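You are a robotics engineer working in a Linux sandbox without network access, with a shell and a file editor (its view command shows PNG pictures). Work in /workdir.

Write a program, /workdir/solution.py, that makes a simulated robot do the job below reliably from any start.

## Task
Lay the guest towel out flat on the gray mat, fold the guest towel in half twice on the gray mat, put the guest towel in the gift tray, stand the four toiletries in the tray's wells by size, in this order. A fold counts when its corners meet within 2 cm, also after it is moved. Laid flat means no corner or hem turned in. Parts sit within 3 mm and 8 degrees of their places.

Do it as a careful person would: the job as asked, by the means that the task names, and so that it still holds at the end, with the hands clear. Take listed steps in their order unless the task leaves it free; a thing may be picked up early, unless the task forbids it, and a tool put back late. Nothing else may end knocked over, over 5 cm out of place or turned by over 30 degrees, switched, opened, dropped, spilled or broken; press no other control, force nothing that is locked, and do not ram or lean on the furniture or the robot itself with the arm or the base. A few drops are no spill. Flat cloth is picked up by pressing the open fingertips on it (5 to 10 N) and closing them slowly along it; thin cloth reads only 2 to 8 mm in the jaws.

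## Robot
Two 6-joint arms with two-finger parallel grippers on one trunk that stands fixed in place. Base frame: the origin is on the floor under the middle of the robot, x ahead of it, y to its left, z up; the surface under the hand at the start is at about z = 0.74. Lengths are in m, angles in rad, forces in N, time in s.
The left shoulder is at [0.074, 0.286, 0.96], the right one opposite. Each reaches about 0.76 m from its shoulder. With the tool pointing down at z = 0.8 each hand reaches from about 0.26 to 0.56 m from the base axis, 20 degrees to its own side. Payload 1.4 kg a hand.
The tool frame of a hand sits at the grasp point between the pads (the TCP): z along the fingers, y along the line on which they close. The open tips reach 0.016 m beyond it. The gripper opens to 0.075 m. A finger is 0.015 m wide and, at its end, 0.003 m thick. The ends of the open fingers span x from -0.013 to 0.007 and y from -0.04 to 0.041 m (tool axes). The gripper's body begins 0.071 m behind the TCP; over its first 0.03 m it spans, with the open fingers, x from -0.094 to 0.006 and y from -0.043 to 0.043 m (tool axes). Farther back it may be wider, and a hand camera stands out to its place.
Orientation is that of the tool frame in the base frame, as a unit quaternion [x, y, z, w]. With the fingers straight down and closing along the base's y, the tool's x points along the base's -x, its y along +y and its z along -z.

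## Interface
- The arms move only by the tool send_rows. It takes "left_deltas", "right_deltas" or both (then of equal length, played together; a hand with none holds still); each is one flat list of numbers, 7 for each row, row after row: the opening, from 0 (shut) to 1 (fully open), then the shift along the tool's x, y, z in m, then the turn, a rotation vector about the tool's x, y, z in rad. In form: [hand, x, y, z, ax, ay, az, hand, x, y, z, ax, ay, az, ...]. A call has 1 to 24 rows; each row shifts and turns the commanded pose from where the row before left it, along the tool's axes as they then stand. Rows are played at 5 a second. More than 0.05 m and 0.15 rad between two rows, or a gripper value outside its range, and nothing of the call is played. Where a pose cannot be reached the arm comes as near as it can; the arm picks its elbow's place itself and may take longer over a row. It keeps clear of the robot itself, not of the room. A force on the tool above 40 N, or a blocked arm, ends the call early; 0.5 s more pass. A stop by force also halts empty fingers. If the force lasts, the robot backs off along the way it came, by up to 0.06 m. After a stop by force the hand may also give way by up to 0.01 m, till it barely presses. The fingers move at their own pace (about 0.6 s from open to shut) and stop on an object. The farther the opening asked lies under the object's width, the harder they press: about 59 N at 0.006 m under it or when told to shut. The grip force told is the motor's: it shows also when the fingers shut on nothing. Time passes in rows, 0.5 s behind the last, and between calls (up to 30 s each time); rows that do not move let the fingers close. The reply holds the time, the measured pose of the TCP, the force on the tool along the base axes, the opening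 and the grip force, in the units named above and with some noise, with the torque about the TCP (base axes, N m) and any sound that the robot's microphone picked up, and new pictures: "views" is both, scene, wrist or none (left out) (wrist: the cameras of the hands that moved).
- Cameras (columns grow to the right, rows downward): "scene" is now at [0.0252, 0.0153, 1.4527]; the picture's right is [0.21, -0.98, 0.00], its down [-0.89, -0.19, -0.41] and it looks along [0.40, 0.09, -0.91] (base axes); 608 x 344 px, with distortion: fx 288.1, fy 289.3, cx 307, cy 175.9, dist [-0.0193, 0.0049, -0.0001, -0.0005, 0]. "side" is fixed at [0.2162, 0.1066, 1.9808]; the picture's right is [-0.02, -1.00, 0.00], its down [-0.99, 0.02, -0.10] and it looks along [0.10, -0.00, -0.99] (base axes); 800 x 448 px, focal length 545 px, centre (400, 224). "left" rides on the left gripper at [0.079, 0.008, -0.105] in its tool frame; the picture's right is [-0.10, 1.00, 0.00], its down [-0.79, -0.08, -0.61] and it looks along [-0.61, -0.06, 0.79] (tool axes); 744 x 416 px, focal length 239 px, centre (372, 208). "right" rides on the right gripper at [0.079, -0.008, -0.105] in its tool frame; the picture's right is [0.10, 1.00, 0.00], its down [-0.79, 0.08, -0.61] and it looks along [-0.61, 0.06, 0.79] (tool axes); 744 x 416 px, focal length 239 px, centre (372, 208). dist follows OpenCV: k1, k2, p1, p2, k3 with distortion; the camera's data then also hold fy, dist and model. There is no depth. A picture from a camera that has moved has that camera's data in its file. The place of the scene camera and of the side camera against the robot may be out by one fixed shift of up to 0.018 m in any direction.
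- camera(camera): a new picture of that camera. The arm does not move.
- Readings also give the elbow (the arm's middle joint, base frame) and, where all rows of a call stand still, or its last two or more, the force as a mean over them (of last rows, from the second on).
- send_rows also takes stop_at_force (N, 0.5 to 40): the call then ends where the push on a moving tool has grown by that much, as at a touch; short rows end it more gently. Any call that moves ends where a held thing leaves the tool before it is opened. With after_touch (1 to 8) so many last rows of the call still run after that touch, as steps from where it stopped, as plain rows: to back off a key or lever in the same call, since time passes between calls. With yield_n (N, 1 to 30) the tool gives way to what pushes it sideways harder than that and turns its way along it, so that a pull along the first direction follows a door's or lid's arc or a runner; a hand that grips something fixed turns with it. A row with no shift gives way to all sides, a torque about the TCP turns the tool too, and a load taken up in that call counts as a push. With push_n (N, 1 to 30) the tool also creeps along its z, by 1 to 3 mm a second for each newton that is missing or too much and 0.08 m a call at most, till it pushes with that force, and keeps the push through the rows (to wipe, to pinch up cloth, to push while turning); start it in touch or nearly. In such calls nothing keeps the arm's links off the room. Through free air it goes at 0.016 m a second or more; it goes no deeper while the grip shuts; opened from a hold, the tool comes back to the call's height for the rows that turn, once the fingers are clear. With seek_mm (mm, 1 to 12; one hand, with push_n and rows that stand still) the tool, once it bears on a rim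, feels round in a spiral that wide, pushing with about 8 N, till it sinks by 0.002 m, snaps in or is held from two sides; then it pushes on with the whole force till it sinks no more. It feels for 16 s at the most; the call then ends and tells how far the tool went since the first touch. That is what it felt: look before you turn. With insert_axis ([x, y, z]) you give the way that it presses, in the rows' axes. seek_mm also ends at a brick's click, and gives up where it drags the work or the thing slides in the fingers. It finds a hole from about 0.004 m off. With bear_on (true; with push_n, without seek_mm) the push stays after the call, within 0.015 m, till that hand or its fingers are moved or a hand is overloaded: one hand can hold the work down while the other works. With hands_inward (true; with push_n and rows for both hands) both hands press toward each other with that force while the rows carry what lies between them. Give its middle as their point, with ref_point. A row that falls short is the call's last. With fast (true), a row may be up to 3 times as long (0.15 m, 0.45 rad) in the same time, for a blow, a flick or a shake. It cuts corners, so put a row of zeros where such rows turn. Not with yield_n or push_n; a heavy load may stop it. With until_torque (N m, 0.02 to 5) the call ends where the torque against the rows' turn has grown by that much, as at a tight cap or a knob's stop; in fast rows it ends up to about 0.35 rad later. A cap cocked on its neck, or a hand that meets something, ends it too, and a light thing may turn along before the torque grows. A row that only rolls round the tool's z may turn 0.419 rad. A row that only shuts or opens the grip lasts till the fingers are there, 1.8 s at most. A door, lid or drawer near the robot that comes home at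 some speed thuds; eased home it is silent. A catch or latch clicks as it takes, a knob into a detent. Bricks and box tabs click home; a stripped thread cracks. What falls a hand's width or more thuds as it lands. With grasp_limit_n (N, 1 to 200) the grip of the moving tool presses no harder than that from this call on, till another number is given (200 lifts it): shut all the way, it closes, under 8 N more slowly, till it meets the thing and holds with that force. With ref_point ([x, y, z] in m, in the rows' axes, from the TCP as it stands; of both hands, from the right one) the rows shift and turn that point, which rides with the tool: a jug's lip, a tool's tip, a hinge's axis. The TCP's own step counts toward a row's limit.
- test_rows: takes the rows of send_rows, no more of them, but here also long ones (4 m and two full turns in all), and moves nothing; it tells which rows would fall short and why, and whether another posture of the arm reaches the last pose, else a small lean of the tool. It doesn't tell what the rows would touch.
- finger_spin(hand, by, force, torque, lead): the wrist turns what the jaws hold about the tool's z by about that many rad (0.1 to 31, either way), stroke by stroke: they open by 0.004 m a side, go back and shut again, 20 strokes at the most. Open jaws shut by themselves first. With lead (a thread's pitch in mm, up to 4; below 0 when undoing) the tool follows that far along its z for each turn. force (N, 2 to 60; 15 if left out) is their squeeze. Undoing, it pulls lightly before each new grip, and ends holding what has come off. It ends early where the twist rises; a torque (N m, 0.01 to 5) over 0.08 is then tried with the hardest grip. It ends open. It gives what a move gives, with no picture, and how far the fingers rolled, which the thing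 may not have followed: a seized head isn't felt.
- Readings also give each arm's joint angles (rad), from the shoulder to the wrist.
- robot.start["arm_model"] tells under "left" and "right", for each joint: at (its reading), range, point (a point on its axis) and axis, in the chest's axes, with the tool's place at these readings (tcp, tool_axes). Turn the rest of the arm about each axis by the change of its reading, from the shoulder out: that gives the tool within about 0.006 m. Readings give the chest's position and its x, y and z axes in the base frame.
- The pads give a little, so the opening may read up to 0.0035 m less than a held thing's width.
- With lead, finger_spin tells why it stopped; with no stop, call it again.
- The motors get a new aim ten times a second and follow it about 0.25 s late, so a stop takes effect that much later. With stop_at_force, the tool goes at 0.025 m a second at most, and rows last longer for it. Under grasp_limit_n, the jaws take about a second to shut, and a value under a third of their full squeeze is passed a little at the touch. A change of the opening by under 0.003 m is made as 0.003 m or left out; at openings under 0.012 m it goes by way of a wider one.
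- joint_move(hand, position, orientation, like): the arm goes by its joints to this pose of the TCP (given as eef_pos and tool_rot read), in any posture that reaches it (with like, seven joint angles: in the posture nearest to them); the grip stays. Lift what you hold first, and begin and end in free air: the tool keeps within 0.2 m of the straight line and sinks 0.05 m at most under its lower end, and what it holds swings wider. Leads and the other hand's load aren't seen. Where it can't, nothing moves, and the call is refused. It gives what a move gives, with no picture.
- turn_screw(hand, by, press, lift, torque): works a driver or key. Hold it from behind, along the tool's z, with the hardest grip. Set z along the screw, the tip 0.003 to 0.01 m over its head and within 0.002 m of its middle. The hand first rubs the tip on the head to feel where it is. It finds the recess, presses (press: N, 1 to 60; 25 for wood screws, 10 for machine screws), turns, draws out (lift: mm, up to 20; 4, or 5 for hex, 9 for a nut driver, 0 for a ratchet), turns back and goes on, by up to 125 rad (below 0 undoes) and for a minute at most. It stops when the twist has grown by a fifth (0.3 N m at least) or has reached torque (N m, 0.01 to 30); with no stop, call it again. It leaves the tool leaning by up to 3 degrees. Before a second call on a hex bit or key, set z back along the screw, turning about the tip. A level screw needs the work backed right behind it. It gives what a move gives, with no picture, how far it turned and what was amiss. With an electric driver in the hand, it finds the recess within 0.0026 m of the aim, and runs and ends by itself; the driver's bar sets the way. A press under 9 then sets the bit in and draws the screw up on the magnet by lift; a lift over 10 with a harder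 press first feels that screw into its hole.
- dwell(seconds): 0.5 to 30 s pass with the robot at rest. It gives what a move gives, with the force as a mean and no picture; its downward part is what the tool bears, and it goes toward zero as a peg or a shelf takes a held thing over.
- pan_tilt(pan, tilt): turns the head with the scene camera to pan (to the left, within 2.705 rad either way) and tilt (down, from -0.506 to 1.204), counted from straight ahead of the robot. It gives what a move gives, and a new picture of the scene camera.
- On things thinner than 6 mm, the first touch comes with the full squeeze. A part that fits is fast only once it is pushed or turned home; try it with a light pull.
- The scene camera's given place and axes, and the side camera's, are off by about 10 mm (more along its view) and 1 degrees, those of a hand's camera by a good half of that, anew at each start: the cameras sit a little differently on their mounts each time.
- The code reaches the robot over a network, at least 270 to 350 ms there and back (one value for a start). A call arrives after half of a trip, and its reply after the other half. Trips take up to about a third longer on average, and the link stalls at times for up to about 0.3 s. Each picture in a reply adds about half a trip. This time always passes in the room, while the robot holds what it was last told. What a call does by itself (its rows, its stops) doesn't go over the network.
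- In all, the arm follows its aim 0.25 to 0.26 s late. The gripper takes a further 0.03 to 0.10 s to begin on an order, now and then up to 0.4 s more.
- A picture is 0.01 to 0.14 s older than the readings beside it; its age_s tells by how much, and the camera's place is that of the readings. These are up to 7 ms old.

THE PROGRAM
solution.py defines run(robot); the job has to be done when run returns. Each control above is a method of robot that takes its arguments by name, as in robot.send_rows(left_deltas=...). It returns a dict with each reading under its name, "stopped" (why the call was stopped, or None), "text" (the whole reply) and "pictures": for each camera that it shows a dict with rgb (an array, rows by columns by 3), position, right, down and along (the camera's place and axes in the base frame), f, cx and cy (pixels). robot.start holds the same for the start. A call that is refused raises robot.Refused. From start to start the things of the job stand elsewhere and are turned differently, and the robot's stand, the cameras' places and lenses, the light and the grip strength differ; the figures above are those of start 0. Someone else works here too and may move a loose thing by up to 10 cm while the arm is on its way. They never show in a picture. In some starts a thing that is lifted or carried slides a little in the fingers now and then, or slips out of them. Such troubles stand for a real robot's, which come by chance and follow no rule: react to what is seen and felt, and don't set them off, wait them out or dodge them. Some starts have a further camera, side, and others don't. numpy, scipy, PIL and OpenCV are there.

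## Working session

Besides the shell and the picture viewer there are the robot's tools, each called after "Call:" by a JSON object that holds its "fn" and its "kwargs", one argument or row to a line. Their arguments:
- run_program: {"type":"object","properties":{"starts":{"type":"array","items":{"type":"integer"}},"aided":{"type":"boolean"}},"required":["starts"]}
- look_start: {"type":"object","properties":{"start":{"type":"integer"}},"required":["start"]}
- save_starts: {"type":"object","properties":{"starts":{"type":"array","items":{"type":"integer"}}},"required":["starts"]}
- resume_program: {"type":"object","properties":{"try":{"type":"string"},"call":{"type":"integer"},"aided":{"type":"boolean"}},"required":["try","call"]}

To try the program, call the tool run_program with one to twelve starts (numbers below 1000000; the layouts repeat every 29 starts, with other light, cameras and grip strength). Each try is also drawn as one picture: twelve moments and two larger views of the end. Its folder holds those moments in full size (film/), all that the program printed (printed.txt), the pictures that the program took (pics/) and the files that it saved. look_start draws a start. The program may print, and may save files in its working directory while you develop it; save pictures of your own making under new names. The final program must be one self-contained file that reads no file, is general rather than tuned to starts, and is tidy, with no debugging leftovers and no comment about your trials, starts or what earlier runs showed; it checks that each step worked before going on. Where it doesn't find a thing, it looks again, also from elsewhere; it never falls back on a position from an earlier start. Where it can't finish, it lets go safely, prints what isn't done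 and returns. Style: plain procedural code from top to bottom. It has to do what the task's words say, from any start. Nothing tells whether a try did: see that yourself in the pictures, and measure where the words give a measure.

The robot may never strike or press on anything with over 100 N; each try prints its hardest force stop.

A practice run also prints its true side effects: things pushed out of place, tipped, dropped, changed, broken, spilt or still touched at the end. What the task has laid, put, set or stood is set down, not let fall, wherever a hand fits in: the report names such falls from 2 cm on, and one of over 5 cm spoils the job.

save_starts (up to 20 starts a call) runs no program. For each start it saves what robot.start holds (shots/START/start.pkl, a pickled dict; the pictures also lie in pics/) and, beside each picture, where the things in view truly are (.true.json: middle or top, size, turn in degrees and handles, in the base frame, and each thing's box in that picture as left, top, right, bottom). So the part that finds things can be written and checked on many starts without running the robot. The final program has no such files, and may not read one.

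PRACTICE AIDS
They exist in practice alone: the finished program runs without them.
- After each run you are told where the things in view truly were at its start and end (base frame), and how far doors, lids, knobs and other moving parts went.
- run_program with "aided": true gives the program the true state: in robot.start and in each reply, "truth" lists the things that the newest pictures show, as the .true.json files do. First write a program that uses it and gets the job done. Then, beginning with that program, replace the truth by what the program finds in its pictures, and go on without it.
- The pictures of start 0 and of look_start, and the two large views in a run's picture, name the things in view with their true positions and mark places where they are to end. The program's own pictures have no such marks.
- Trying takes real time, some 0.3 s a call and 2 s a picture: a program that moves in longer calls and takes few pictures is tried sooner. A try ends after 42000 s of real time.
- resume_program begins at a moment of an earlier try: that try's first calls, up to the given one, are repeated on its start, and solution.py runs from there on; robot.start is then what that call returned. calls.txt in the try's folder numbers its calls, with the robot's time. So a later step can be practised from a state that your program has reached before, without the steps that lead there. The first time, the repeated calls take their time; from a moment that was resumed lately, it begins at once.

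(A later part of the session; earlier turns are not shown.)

```bash
cd /workdir; cat src/c_see.py src/d_survey.py
```

```text
# ---------------------------------------------------------------- cameras

LIGHT, WARM, TRAY = range(3)
FINGER = np.array([[0.007, 0, 0.016], [-0.007, 0, 0.016], [0.007, 0.003, 0.016], [-0.007, 0.003, 0.016],
                   [0.003, 0.009, -0.007], [0.014, 0, -0.066], [0.01, 0.024, -0.066],
                   [-0.06, 0, -0.058], [-0.05, 0.024, -0.066]])
NEAR_TIP = np.array([0.007, 0.0, 0.015])


def picture(name, reply=None):
    """A picture with its camera's data, as the robot tells them."""
    reply = reply or state["reply"]
    shown = reply["pictures"][name]
    view = dict(name=name, rgb=shown["rgb"], dist=shown.get("dist"),
                f=np.array([shown["f"], shown.get("fy", shown["f"])]), c=np.array([shown["cx"], shown["cy"]]) - 0.5)
    p, R = np.array(shown["position"], float), np.column_stack([shown["right"], shown["down"], shown["along"]])
    if name in HANDS:
        tool_p, tool_R = view["reading"] = reading(name, reply)
        view.update(lines=joint_lines(name, tool_p, tool_R), jaw=reply[name + "_grip_width"])
        p, R = tool_R.T @ (p - tool_p), tool_R.T @ R
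    view["told"] = p, R
    return placed(view)


def placed(view, error=None):
    """The picture with its camera put where it really is."""
    name, (p, R) = view["name"], view["told"]
    if name not in HANDS:
        error = state["head"] if error is None else error
        return {**view, "p": p + error[3:], "R": turn(error[:3]) @ R}
    error = state["error"][name] if error is None else error
    tool_p, tool_R = true_pose(name, *view["reading"], error, view["lines"])
    askew = turn(error[10:])
    p = NEAR_TIP + askew @ (p + state["mount"][name] - NEAR_TIP)
    return {**view, "p": tool_p + tool_R @ p, "R": tool_R @ askew @ R, "tool": (tool_p, tool_R)}


def nudged(view, change):
    """The picture with its camera, and its hand, turned about the camera and shifted."""
    askew = turn(change[:3])
    moved = {**view, "p": view["p"] + change[3:], "R": askew @ view["R"]}
    if "tool" in view:
        moved["tool"] = moved["p"] + askew @ (view["tool"][0] - view["p"]), askew @ view["tool"][1]
    return moved


def look(name):
    """A new picture, with its colours worked out."""
    state["reply"] = {**state["reply"], **state["robot"].camera(camera=name)}
    return seen(name)


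def seen(name, reply=None):
    return with_colours(picture(name, reply))


def distort(view, xy):
    if view["dist"] is None:
        return xy
    k1, k2, p1, p2, k3 = view["dist"]
    x, y = xy[..., 0], xy[..., 1]
    r = np.minimum(x * x + y * y, 4.0)
    gain = 1 + r * (k1 + r * (k2 + r * k3))
    return np.stack([x * gain + 2 * p1 * x * y + p2 * (r + 2 * x * x),
                     y * gain + 2 * p2 * x * y + p1 * (r + 2 * y * y)], -1)


def project(view, points):
    local = (np.asarray(points) - view["p"]) @ view["R"]
    return distort(view, local[..., :2] / np.maximum(local[..., 2:], 1e-3)) * view["f"] + view["c"]


def rays(view, pixels):
    shown = (np.asarray(pixels, float) - view["c"]) / view["f"]
    xy = shown
    for _ in range(4):
        xy = xy + shown - distort(view, xy)
    return np.concatenate([xy, np.ones_like(xy[..., :1])], -1) @ view["R"].T


def on_level(view, pixels, z):
    d = rays(view, pixels)
    return view["p"] + d * (z - view["p"][2]) / np.minimum(d[..., 2:], -1e-3)


def sample(image, pixels, outside=0.0):
    """The image's values at these pixels (any leading shape)."""
    return ndimage.map_coordinates(image, [pixels[..., 1], pixels[..., 0]], output=np.float32, order=1, cval=outside)


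def covered(view, points):
    """The pixels that the hull of these points covers."""
    mask = np.zeros(view["rgb"].shape[:2], np.uint8)
    pixels = np.round(np.clip(project(view, points), -5000, 5000)).astype(np.int32)
    cv2.fillConvexPoly(mask, cv2.convexHull(pixels.reshape(-1, 2)), 1)
    return mask > 0


def grown(mask, pixels):
    disc = cv2.getStructuringElement(cv2.MORPH_ELLIPSE, (2 * abs(pixels) + 1,) * 2)
    return (cv2.dilate if pixels > 0 else cv2.erode)(mask.astype(np.uint8), disc) > 0


def finger_points(jaw, side):
    return (FINGER + [0, jaw / 2, 0]) * [1, side, 1]


def ramp(value, low, high):
    return np.clip((value - low) / (high - low), 0, 1)


def with_colours(view):
    """Add lightness, red and yellow tint (zero on the mat), and what the camera's own hand hides."""
    level = np.log(cv2.GaussianBlur(view["rgb"].astype(np.float32), (0, 0), 0.7) + 6)
    light, red, yellow = level.mean(2), level[..., 0] - level[..., 1], level[..., 1] - level[..., 2]
    gray = (np.hypot(red, yellow) < 0.17) & (light >= np.median(light))
    guess = (np.median(red[gray]), np.median(yellow[gray])) if gray.any() else (0.0, 0.0)
    cast = state["cast"].get(view["name"], guess)
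    red, yellow = red - cast[0], yellow - cast[1]
    hidden = np.zeros(light.shape, bool)
    if view["name"] in HANDS:
        p, R = view["tool"]
        body = np.array([[0.006, y, z] for y in (-0.05, 0.05) for z in (-0.058, -0.11)])
        for part in (finger_points(view["jaw"], 1), finger_points(view["jaw"], -1), body):
            hidden |= covered(view, p + part @ R.T)
        hidden = grown(hidden, 4)
    brown = ramp(red, 0.06, 0.16) * ramp(1.1 * red - yellow, -0.02, 0.06) * ramp(yellow, -0.02, 0.04)
    maps = [light, 1.5 * np.clip(yellow, 0, 0.6), cv2.GaussianBlur(brown, (0, 0), 0.7)]
    return {**view, "light": light, "red": red, "yellow": yellow, "cast": cast, "hidden": hidden, "maps": maps}


def fingertip_pixels(rgb):
    value = cv2.GaussianBlur(rgb.astype(np.float32), (0, 0), 0.7).max(2)
    tips = []
    for x0, x1 in ((255, 365), (380, 490)):
        part = value[130:260, x0:x1]
        dark, light = np.percentile(part, [8, 80])
        labels, _ = ndimage.label(part < dark + min(0.45 * (light - dark), 35))
        foot = labels[-1][labels[-1] > 0]
        if not len(foot):
            return None
        ys, xs = np.nonzero(labels == np.bincount(foot).argmax())
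        if ys.min() < 4:
            return None
        x = xs[ys <= ys.min() + 2].mean()
        line = ys.min() + np.linspace(-4, 4, 81)
        column = ndimage.map_coordinates(part, [line, np.full(81, x)], order=1)
        tips.append((x + x0, line[np.argmax(column < (column[0] + column[-1]) / 2)] + 130))
    return np.array(tips)


def mount_error(view):
    """How far a hand camera sits off its told place, as the open fingertips show it, or None."""
    pixels = fingertip_pixels(view["rgb"])
    if pixels is None:
        return None
    p, R = view["told"]
    d = rays({**view, "R": R}, pixels)
    span = np.array([0.0, view["jaw"] + 0.0032, 0.0])
    depth = np.linalg.lstsq(np.column_stack([-d[0], d[1]]), span, rcond=None)[0]
    error = NEAR_TIP - p - depth @ d / 2
    return error if length(depth[1] * d[1] - depth[0] * d[0] - span) < 0.002 and length(error) < 0.035 else None


# ---------------------------------------------------------------- fitting outlines

def edge(points, tangents, falling, channel, shown=True):
    """Points of an outline; the picture's channel falls across it toward `falling`."""
    rows = np.zeros((len(points), 11))
    rows[:, :3], rows[:, 3:6], rows[:, 6:9], rows[:, 9], rows[:, 10] = points, tangents, falling, channel, shown
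    return rows


def straight_edge(a, b, falling, channel, shown=True, count=24):
    return edge(a + np.outer(np.linspace(0.03, 0.97, count), b - a), unit(b - a), falling, channel, shown)


def find_edges(view, rows, window):
    """Look across an outline for the picture's edges: pixels, normals, offsets, trust and whether in view."""
    pixels = project(view, rows[:, :3])
    normals = unit(left_of(project(view, rows[:, :3] + 1e-3 * rows[:, 3:6]) - pixels))
    normals *= np.sign(((project(view, rows[:, :3] + 1e-3 * rows[:, 6:9]) - pixels) * normals).sum(1))[:, None]
    along = np.arange(-window - 3, window + 3.1, 0.5)
    track = pixels[:, None] + normals[:, None] * along[:, None]
    blocked = sample(view["hidden"], track, 1.0) > 0
    profile = np.zeros(blocked.shape, np.float32)
    for channel in np.unique(rows[:, 9]).astype(int):
        profile[rows[:, 9] == channel] = sample(view["maps"][channel], track[rows[:, 9] == channel])
    blur = 1.5 + window / 8
    fall = -2.5 * blur * ndimage.gaussian_filter1d(profile, blur, axis=1, order=1)
    fall[ndimage.maximum_filter1d(blocked, int(5 * blur), axis=1)] = 0
    score = np.minimum(fall, 0.5 + 0.1 * fall) * np.exp(-0.7 * (along / window) ** 2)
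    score[(fall < np.roll(fall, 1, 1)) | (fall < np.roll(fall, -1, 1))] = -1
    best = np.argmax(score[:, 4:-4], 1) + 4
    before, peak, after = (fall[np.arange(len(rows)), best + k] for k in (-1, 0, 1))
    offsets = along[best] + np.clip(0.25 * (before - after) / np.minimum(before - 2 * peak + after, -1e-6), -1, 1)
    in_view = rows[:, 10] * ~blocked[:, len(along) // 2] * ((rows[:, :3] - view["p"]) @ view["R"][:, 2] > 0.03)
    return pixels, normals, offsets, ramp(peak, 0.08, 0.3) * in_view, in_view


def fit_outlines(sights, x, spread, windows, centre=None):
    """Fit parameters to pictures. A sight is (outline, indices it depends on); outline(x) gives (view, edge rows).

    Returns the parameters, and for each sight how many points are in view and how many lie on an edge."""
    x = np.array(x, float)
    centre = x.copy() if centre is None else centre
    for window in windows:
        slopes, offsets, trust, counts = [], [], [], []
        for outline, used in sights:
            view, rows = outline(x)
            pixels, normals, offset, weight, in_view = find_edges(view, rows, window)
            slope = np.zeros((len(rows), len(x)))
            for k in used:
                near_view, near_rows = outline(x + 1e-5 * (np.arange(len(x)) == k))
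                slope[:, k] = ((project(near_view, near_rows[:, :3]) - pixels) * normals).sum(1) / 1e-5
            slopes.append(slope * (weight > 0)[:, None])
            offsets.append(offset)
            trust.append(weight)
            counts.append((in_view.sum(), (weight * (np.abs(offset) < 1.5)).sum()))
        J, offset, weight = np.vstack(slopes), np.concatenate(offsets), np.concatenate(trust)
        prior = np.diag((max(window / 2, 1.5) / np.asarray(spread)) ** 2)
        change = np.zeros(len(x))
        for scale in (1.0, 0.6, 0.4, 0.3):
            w = weight / (1 + ((offset - J @ change) / (scale * window)) ** 2) ** 2
            change = np.linalg.solve(J.T @ (J * w[:, None]) + prior, J.T @ (w * offset) - prior @ (x - centre))
        x += change
    return x, np.array(counts)


# ---------------------------------------------------------------- the table

MAT, MAT_TOP = np.array([0.2, 0.45]), 0.7413
PARK = {"left": (np.array([0.09, 0.55, 0.98]), tool_axes(1.4)), "right": (np.array([0.26, -0.48, 0.98]), tool_axes(-0.4))}
TOUR = {"left": [(0.40, 0.30, 0.98, 0.0, 0.45), (0.33, 0.10, 0.94, -1.6, 0.0), (0.25, 0.50, 0.92, -0.6, 0.0),
                 (0.38, 0.46, 0.94, 1.8, 0.25)],
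        "right": [(0.36, -0.33, 0.98, 0.0, 0.45), (0.33, -0.28, 0.94, 1.4, 0.0), (0.26, 0.04, 0.93, 0.2, 0.2),
                  (0.38, 0.10, 0.94, 2.2, 0.55)]}
ARM_SPREAD = np.array([0.012, 0.012, 0.012, 0.06, 0.05, 0.06, 0.03, 0.004, 0.007, 0.005, 0.01, 0.01, 0.01])
PLAY = np.array([0.005] * 3 + [0.001] * 3)
HEAD_SPREAD = np.array([0.015] * 3 + [0.015] * 3)


def plan_grid(cell, low=(0.0, -0.6), high=(0.9, 1.0)):
    return np.stack(np.meshgrid(np.arange(low[0], high[0], cell), np.arange(low[1], high[1], cell), indexing="ij"), -1)


def in_frame(points, pose):
    """Points in the frame of something that lies at pose (x, y, heading)."""
    d = np.asarray(points)[..., :2] - pose[:2]
    return np.stack([d @ ray(pose[2]), d @ left_of(ray(pose[2]))], -1)


def from_frame(points, pose):
    points = np.asarray(points, float)
    return pose[:2] + points[..., :1] * ray(pose[2]) + points[..., 1:2] * left_of(ray(pose[2]))


def box_distance(local, half):
    d = np.abs(local) - half
    return length(np.maximum(d, 0)) + np.minimum(d.max(-1), 0)


def best_match(layers, grid, pattern, size, angles):
    """The pose at which a pattern (weights for each layer, by place in its own frame) fits best, and its score."""
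    cell = grid[1, 0, 0] - grid[0, 0, 0]
    span = np.arange(-int(size / cell), int(size / cell) + 1) * cell
    local = np.stack(np.meshgrid(span, span, indexing="ij"), -1)
    best = -np.inf, None
    for angle in angles:
        weights = pattern(in_frame(local, np.array([0.0, 0.0, angle])))
        score = sum(cv2.filter2D(layer, -1, w.astype(np.float32), borderType=cv2.BORDER_CONSTANT)
                    for layer, w in zip(layers, weights))
        if score.max() > best[0]:
            best = score.max(), np.append(grid[np.unravel_index(score.argmax(), score.shape)], angle)
    return best[1], best[0]


def share(mask):
    return mask / max(mask.sum(), 1)


def find_mat(view):
    grid = plan_grid(0.008)
    wood = sample(ramp(view["yellow"], 0.15, 0.3), project(view, at(grid, TABLE)))

    def pattern(local):
        d = box_distance(local, MAT)
        return [share((d > 0) & (d < 0.024)) - 0.5 * share((d < 0) & (d > -0.024)) - 2 * share(d < 0)]
    pose, score = best_match([wood], grid, pattern, 0.55, np.radians(np.arange(-20, 21, 2)))
    return pose if score > 0.25 else None


def rectangle_edges(pose, half, z, channel, inward, count=24):
    corners = at(from_frame(half * np.array([[1, 1], [-1, 1], [-1, -1], [1, -1]]), pose), z)
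    return np.vstack([straight_edge(a, b, at(left_of(unit(b - a)), 0.0) * inward, channel, count=count)
                      for a, b in zip(corners, np.roll(corners, -1, 0))])


def calibrate(views, mat):
    """Fit the mat's place and the errors of both arms and of all cameras to the mat's edges."""
    slots = {"scene": np.arange(3, 9), "left": np.arange(9, 22), "right": np.arange(22, 35)}
    home = {h: reading(h, state["robot"].start) for h in HANDS}
    home_lines = {h: joint_lines(h, *home[h]) for h in HANDS}

    def error_of(name, x):
        error = x[slots[name]]
        if name in HANDS:
            error[7:10] += home[name][0] + error[7:10] - true_pose(name, *home[name], error, home_lines[name])[0]
        return error

    def sights(with_tray):
        found = []
        for k, view in enumerate(views):
            own = 38 + 6 * k + np.arange(6)
            used = np.concatenate([np.arange(3), slots[view["name"]], own, [35, 36, 37]])
            bright = np.percentile(view["light"][view["yellow"] >= np.percentile(view["yellow"], 85)], 75)
            shaded = view["hidden"] | (view["light"] < bright - 0.6) | (view["maps"][TRAY] > 0.7)

            def posed(x, view=view, own=own):
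                return nudged(placed(view, error_of(view["name"], x)), x[own] * (view["name"] in HANDS))
            found.append((lambda x, posed=posed, shaded=shaded: (
                {**posed(x), "hidden": shaded}, rectangle_edges(x[:3], MAT, MAT_TOP, WARM, 1, 50)), used))
            if with_tray:
                found.append((lambda x, posed=posed, eye=posed(x)["p"]: (posed(x), tray_edges(x[35:38], eye)[::2]), used))
        return found
    spread = np.concatenate([[0.03] * 3, HEAD_SPREAD, ARM_SPREAD, ARM_SPREAD, [0.03] * 3, *[PLAY] * len(views)])
    x = np.append(mat, np.zeros(len(spread) - 3))
    centre = x.copy()
    x, counts = fit_outlines(sights(False), x, spread, (40, 28, 18, 11, 7, 4))
    state["mat"] = x[:3]
    tray = find_tray(placed(views[0], error_of("scene", x)))
    if tray is not None:
        x[35:38] = centre[35:38] = tray
        x = fit_outlines(sights(True), x, spread, (5, 4, 3), centre)[0]
    state['slack']=x[38:].reshape(-1,6); state['caltray']=x[35:38]
    names = np.array([view["name"] for view in views])
    if any(counts[names == name, 1].sum() < 0.3 * counts[names == name, 0].sum() for name in slots):
        return False
    state.update(mat=x[:3], head=error_of("scene", x), error={h: error_of(h, x) for h in HANDS})
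    state["aim"] = {h: true_pose(h, *state["sent"][h]) for h in HANDS}
    state["counts"] = counts
    for name in slots:
        tints = []
        for view in (placed(view) for view in views if view["name"] == name):
            pixels = project(view, at(from_frame(plan_grid(0.02, -MAT + 0.03, MAT - 0.03), x[:3]), TABLE))
            free = (sample(view["hidden"], pixels, 1.0) == 0) & (sample(view["light"], pixels) > 4.3)
            tint = np.column_stack([sample(view["red"], pixels[free]), sample(view["yellow"], pixels[free])])
            tints.append(tint[length(tint) < 0.15] + view["cast"])
        if len(np.vstack(tints)) > 20:
            state["cast"][name] = tuple(np.median(np.vstack(tints), 0))
    return True


def survey():
    """Show the mat to all cameras, and learn from its edges how arms and cameras really stand."""
    state["robot"].pan_tilt(pan=0.3, tilt=1.1)
    replies = []
    for stops in zip(*TOUR.values()):
        paths = {h: [step(stop[:3], tool_axes(stop[3], stop[4], bearing(h, stop)), JAW), step()]
                 for h, stop in zip(TOUR, stops)}
        if not move(paths, speed=0.1, views="wrist"):
            return False
        replies.append(state["reply"])
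    move({h: [step(*PARK[h])] for h in HANDS}, speed=0.1)
    scene = look("scene")
    views = [scene]
    for hand in HANDS:
        lightest = np.max([reply["pictures"][hand]["rgb"] for reply in replies], 0)
        error = mount_error({**picture(hand, replies[0]), "rgb": lightest})
        if error is None:
            return False
        state["mount"][hand] = error
        views += [seen(hand, reply) for reply in replies]
    mat = find_mat(scene)
    return mat is not None and calibrate(views, mat)
```

```bash
cd /workdir; cat src/e_tray.py src/f_hand.py src/g_towel.py
```

```text
# ---------------------------------------------------------------- the tray

TRAY_HALF = np.array([0.127, 0.12])
BOARD_HALF = np.array([0.165, 0.135])
WALL, BOARD_TOP, FLOOR, STRIP_TOP, RIM = 0.005, 0.75, 0.7565, 0.769, 0.774
STRIP, WELL_LINE = 0.0507, 0.0862
WELLS = {"pot": (0.0818, 0.026), "vial": (0.0199, 0.0153), "tube": (-0.0381, 0.0193), "balm": (-0.092, 0.0113)}


def tray_edges(pose, seen_from, rough=False):
    """The tray's outline; its frame's x runs from the towel's compartment to the wells."""
    local = in_frame(seen_from, pose)
    rows = []
    for n in np.array([[1.0, 0, 0], [-1, 0, 0], [0, 1, 0], [0, -1, 0]]):
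        t = at(left_of(n), 0.0)
        out, half = np.abs(n[:2]) @ TRAY_HALF, np.abs(t[:2]) @ TRAY_HALF
        beyond = local @ n[:2] - out
        a, b = n * out - t * half, n * out + t * half
        if rough:
            z = BOARD_TOP if beyond > 0 else RIM
            rows.append(straight_edge(a + UP * z, b + UP * z, n, TRAY))
            continue
        rows.append(straight_edge(a + UP * RIM, b + UP * RIM, n, LIGHT if beyond > 0 else TRAY, not 0 < beyond < 0.03))
        a, b = n * (out - WALL) - t * (half - WALL), n * (out - WALL) + t * (half - WALL)
        a[0], b[0] = min(a[0], STRIP), min(b[0], STRIP)
        shown = local @ n[:2] < a @ n - 0.03
        rows.append(straight_edge(at(a, STRIP_TOP if n[0] > 0 else RIM), at(b, STRIP_TOP if n[0] > 0 else RIM), -n, LIGHT, shown))
        rows.append(straight_edge(at(a, FLOOR), at(b, FLOOR), n, LIGHT, shown))
    for along, radius in () if rough else WELLS.values():
        centre = np.array([WELL_LINE, along])
        n = at(ray(heading(centre - local) + np.linspace(-1.1, 1.1, 14)), 0.0)
        slant = length(centre - local) / (seen_from[2] - RIM)
        rows.append(edge(at(centre, STRIP_TOP) + n * radius, at(left_of(n), 0.0), -n, LIGHT, slant > 0.2))
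        rows.append(edge(at(centre, FLOOR) + n * radius, at(left_of(n), 0.0), n, LIGHT, 0.2 < slant < 80 * radius)[3:-3])
    rows = np.vstack(rows)
    rows[:, :9] = (rows[:, :9].reshape(-1, 3) @ turn(UP * pose[2]).T).reshape(-1, 9)
    rows[:, :2] += pose[:2]
    return rows


def fit_tray(view, pose, windows=(4, 3, 2), spread=(0.02, 0.02, 0.1)):
    pose, counts = fit_outlines([(lambda x: (view, tray_edges(x, view["p"])), range(3))], pose, spread, windows)
    return pose, counts[0]


def find_tray(view):
    grid = plan_grid(0.006, (0.1, -0.5), (0.85, 0.8))
    brown = sample(view["maps"][TRAY], project(view, at(grid, RIM - 0.005)))
    brown *= box_distance(in_frame(grid, state["mat"]), MAT) < 0.12

    def pattern(local):
        d = box_distance(local, TRAY_HALF)
        return [0.5 * share(d < 0) + 0.5 * share((d < 0) & (d > -0.02)) - share((d > 0) & (d < 0.02))]
    rough, score = best_match([brown], grid, pattern, 0.2, np.radians(np.arange(0, 90, 3)))
    if score < 0.4:
        return None
    fits = [fit_tray(view, rough + [0, 0, k * np.pi / 2], (6, 4, 3, 2)) for k in range(4)]
    pose, counts = max(fits, key=lambda fit: fit[1][1] / max(fit[1][0], 1))
    state['tray_scores']=[round(f[1][1]/f[1][0],2) for f in fits]
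    return pose if counts[1] > 0.3 * counts[0] else None


def find_board(view, tray):
    grid = plan_grid(0.005, (0.05, -0.5), (0.85, 0.8))
    pixels = project(view, at(grid, BOARD_TOP))
    light = sample(view["light"], pixels)
    on_mat = box_distance(in_frame(grid, state["mat"]), MAT) < 0
    bright = np.percentile(light[on_mat], 75)
    dark = ramp(bright - light, 0.3, 0.55) - 0.5
    dark *= (box_distance(in_frame(grid, tray), TRAY_HALF) > 0.01) & (box_distance(in_frame(grid, state["mat"]), MAT) < 0.02)

    def pattern(local):
        d = box_distance(local, BOARD_HALF)
        return [share((d < 0) & (d > -0.03)) + share(d < 0) - share((d > 0) & (d < 0.015))]
    pose, score = best_match([dark.astype(np.float32)], grid, pattern, 0.24, state["mat"][2] + np.radians(np.arange(-15, 16, 3)))
    return pose if score > 0.15 else None


# ---------------------------------------------------------------- room for the hands

PLATE_EDGE, PLATE_TOP, PLATE_HALF = 0.16, 0.875, 0.45
SAFE, ROLL = 0.875, 1.85
LEANS = plan_grid(0.05, (-1.5, -1.5), (1.51, 1.51)).reshape(-1, 2)
LEANS = LEANS[length(LEANS) < 1.5]


def box_points(low, high, count):
    grid = np.stack(np.meshgrid(*[np.linspace(a, b, n) for a, b, n in zip(low, high, count)], indexing="ij"), -1)
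    return grid[((grid == low) | (grid == high)).any(-1)]


def hand_points(hand, jaw):
    """Points on the fingers, the gripper's body, the camera and the wrist, in the tool frame."""
    along = np.linspace(0.15, 1, 6)[:, None, None]
    base = box_points([-0.06, 0, -0.06], [0.013, 0.024, -0.06], (5, 2, 1))
    tip = np.column_stack([np.interp(base[:, 0], [-0.06, 0.013], [-0.007, 0.007]), base[:, 1] / 8, np.full(len(base), TIP)])
    finger = (tip + along * (base - tip)).reshape(-1, 3) + [0, jaw / 2, 0]
    camera = box_points([-0.025] * 3, [0.025] * 3, (3, 3, 3)) + [0.085, 0.008 * SIDE[hand], -0.11]
    ring = at(ray(np.arange(8) * np.pi / 4) * 0.04, 0.0) + WRIST * [1, 1, 0]
    return np.vstack([finger, finger * [1, -1, 1], box_points([-0.1, -0.058, -0.105], [0.012, 0.058, -0.062], (5, 5, 2)),
                      camera, ring - UP * 0.13, ring - UP * 0.17, ring - UP * 0.21])


def clearance(points, without=()):
    """How far points are from the table, the robot's plate and all that stands on the table."""
    x, z = points[..., 0], points[..., 2]
    gap = np.minimum(z - MAT_TOP, np.maximum(x - PLATE_EDGE, np.maximum(z - PLATE_TOP, np.abs(points[..., 1]) - PLATE_HALF)))
    for name, (pose, half, rounding, top) in state["solids"].items():
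        if name not in without:
            gap = np.minimum(gap, np.maximum(box_distance(in_frame(points, pose), half) - rounding, z - top))
    return gap


def leaned(yaws, leans):
    """Tool axes for many yaws and leans; a lean is the fingers' tilt as a vector toward where they point."""
    yaws = np.broadcast_to(yaws, len(leans))
    turned = Rotation.from_rotvec(at(-left_of(leans), 0.0)) * Rotation.from_rotvec(yaws[:, None] * UP)
    return turned.as_matrix() @ np.diag([-1.0, 1.0, -1.0])


def yaw_and_lean(R):
    lean = unit(R[:2, 2]) * np.arccos(np.clip(-R[2, 2], -1, 1))
    return heading(-(turn(at(left_of(lean), 0.0)) @ R)[:, 0]), lean


def best_axes(hand, tip, axes, cost, jaw=0.0, gap=0.008, without=(), spare=0.1):
    """The cheapest of these tool axes that reach a fingertip place with room around, and its cost.

    Where none does, it is the one that comes nearest, at a cost above 10."""
    order = np.argsort(cost)
    axes, cost = axes[order], cost[order]
    places = tip - axes[..., 2] * TIP
    fit = np.minimum(reach_margin(hand, places, axes) / spare - 1, 0)
    points = hand_points(hand, jaw)
    wanted = np.minimum(gap, (TIP - points[:, 2]) * 0.2)
    tried = np.argsort(-fit, kind="stable")[:max(int((fit == 0).sum()), 16)]
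    for part in np.array_split(tried, max(len(tried) // 24, 1)):
        room = clearance(places[part, None] + points @ axes[part].transpose(0, 2, 1), without) - wanted
        fit[part] += np.minimum(room.min(-1) / 0.008, 0)
        if (fit[part] == 0).any():
            best = part[np.argmax(fit[part])]
            return axes[best], cost[best]
    best = tried[np.argmax(fit[tried] - 0.1 * cost[tried])]
    return axes[best], 10 - fit[best]


def aloft(hand, tip, yaw, lean=(0.0, 0.0), jaw=0.0):
    """Tool axes for a place in the air, and their cost: as near to the wished yaw and lean as reach and room allow."""
    yaw = bearing(hand, tip) + np.clip(wrap(yaw - bearing(hand, tip)), -ROLL, ROLL)
    leans, tried = np.vstack([lean, LEANS]), []
    for extra in (0.0, 0.2, -0.2, 0.4, -0.4, 0.6, -0.6):
        tried.append(best_axes(hand, np.asarray(tip, float), leaned(yaw + extra, leans), length(leans - lean) + abs(extra), jaw))
        if tried[-1][1] < 10:
            break
    return min(tried, key=lambda found: found[1])


def tip_step(tip, R, jaw=None, rows=1):
    return step(np.asarray(tip) - R[:, 2] * TIP, R, jaw, rows)


def air_step(hand, tip, yaw, lean=(0.0, 0.0), jaw=None, rows=1):
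    return tip_step(tip, aloft(hand, tip, yaw, lean, jaw or 0.0)[0], jaw, rows)


def aimed_tip(hand):
    p, R = state["aim"][hand]
    return p + R[:, 2] * TIP


def unwound(hand, tip, yaw):
    """The yaw as the wrist has to turn to it."""
    return bearing(hand, tip) + wrap(yaw - bearing(hand, tip))


def way(hand, tip, R, jaw=None, height=SAFE, legs=4):
    """A path over everything on the table to a fingertip place."""
    start, (yaw0, lean0), (yaw1, lean1) = aimed_tip(hand), yaw_and_lean(state["aim"][hand][1]), yaw_and_lean(R)
    yaw0, yaw1 = unwound(hand, start, yaw0), unwound(hand, tip, yaw1)
    near = length(tip[:2] - start[:2]) < 0.04 and abs(yaw1 - yaw0) < 0.3
    over0, over1 = (at(p, max(p[2], 0 if near else height)) for p in (start, tip))
    path = [air_step(hand, over0 + (over1 - over0) * t, yaw0 + (yaw1 - yaw0) * t, lean0 + (lean1 - lean0) * t,
                     jaw if t == 1 else None) for t in np.linspace(0, 1, legs + 1)]
    return path + [tip_step(tip, R, jaw)]


def travel(goals, jaw=None, views=None, speed=0.09):
    """Take hands to their goals (fingertip place and axes) by way of a safe height."""
    return move({h: way(h, np.asarray(tip, float), R, jaw) + [step()] for h, (tip, R) in goals.items()}, speed, views)


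def park(hands, views=None):
    return travel({h: (PARK[h][0] + PARK[h][1][:, 2] * TIP, PARK[h][1]) for h in hands}, JAW, views)

# ---------------------------------------------------------------- seeing the towel

LONG, SHORT, CLOTH_TOP = 0.376, 0.258, 0.745


def cloth(view):
    return ramp(-view["yellow"], 0.12, 0.22) * (view["red"] > -0.05) * ~view["hidden"]


def outline(view, centre, size, cell, z=CLOTH_TOP):
    """The rim of the largest patch of cloth around a place, anticlockwise, and which of its points are really seen."""
    grid = plan_grid(cell, centre - size, centre + size)
    pixels = project(view, at(grid, z))
    mask = grown(grown(sample(cloth(view), pixels) > 0.5, 1), -1)
    rims = cv2.findContours(mask.astype(np.uint8), cv2.RETR_EXTERNAL, cv2.CHAIN_APPROX_NONE)[0]
    rim = max(rims, key=cv2.contourArea)[:, 0, ::-1] if rims else []
    if len(rim) * cell < 0.08:
        return None, None
    blind = sample(view["hidden"], pixels, 1.0) > 0
    blind[[0, -1]] = blind[:, [0, -1]] = True
    points, shown = grid[rim[:, 0], rim[:, 1]], ~grown(blind, 3)[rim[:, 0], rim[:, 1]]
    run = np.append(0, np.cumsum(length(np.roll(points, -1, 0) - points)))
    even = np.searchsorted(run, np.arange(0, run[-1], 0.002)) % len(points)
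    points, shown = points[even], shown[even]
    return (points, shown) if area(points) > 0 else (points[::-1], shown[::-1])


def area(rim):
    return 0.5 * (left_of(rim) * np.roll(rim, -1, 0)).sum()


def tips(rim, shown):
    """The rim's pointed places: where, which way they point, and their angle."""
    span = min(16, len(rim) // 5)
    ahead, behind = unit(np.roll(rim, -span, 0) - rim), unit(np.roll(rim, span, 0) - rim)
    angle = np.arctan2((left_of(ahead) * behind).sum(1), (ahead * behind).sum(1)) % (2 * np.pi)
    sharpest = (angle == ndimage.minimum_filter1d(angle, span, mode="wrap")) & (angle < 2.3) & shown
    found = []
    for k in np.nonzero(sharpest)[0]:
        out = -unit(ahead[k] + behind[k])
        around = rim[np.arange(k - 5, k + 6) % len(rim)]
        found.append(dict(at=around[np.argmax(around @ out)], out=out, angle=angle[k], index=k))
    return found


def tip_near(view, guess, out, z=CLOTH_TOP, within=0.035):
    """The cloth's tip that a hand camera shows near a guess, or None."""
    rim, shown = outline(view, guess, 0.09, 0.001, z)
    found = [] if rim is None else [t for t in tips(rim, shown) if length(t["at"] - guess) < within and t["out"] @ out > 0.5]
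    return min(found, key=lambda t: length(t["at"] - guess) - 0.02 * (t["out"] @ out), default=None)


def towel_outline(view=None):
    view = view or look("scene")
    return outline(view, state["mat"][:2], 0.6, 0.002)


def flat_corners(rim, shown):
    """The four corners, anticlockwise, if the rim is that of the towel lying flat."""
    found = sorted(sorted(tips(rim, shown), key=lambda t: t["angle"])[:4], key=lambda t: t["index"])
    if len(found) < 4 or not shown.all():
        return None
    corners = np.array([t["at"] for t in found])
    sides = np.sort(length(corners - np.roll(corners, 1, 0)))
    square = all(abs(t["angle"] - np.pi / 2) < 0.42 for t in found)
    whole = area(rim) > 0.925 * LONG * SHORT and np.abs(sides - [SHORT, SHORT, LONG, LONG]).max() < 0.028
    return corners if square and whole else None


def long_hems(rim, found):
    """Pairs of tips that a long hem may join, the likeliest first."""
    pairs = []
    for a in found:
        for b in found:
            span = length(b["at"] - a["at"])
            if LONG - 0.05 < span < LONG + 0.025:
                between = np.roll(rim, -a["index"], 0)[:(b["index"] - a["index"]) % len(rim)]
                bend = np.abs((between - a["at"]) @ left_of(b["at"] - a["at"]) / span).max()
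                blunt = max(a["angle"], b["angle"], 1.7) - 1.7
                pairs.append((abs(span - LONG) / 0.05 + bend / 0.04 + blunt / 0.4, a, b))
    return sorted((pair for pair in pairs if pair[0] < 1.6), key=lambda pair: pair[0])
```

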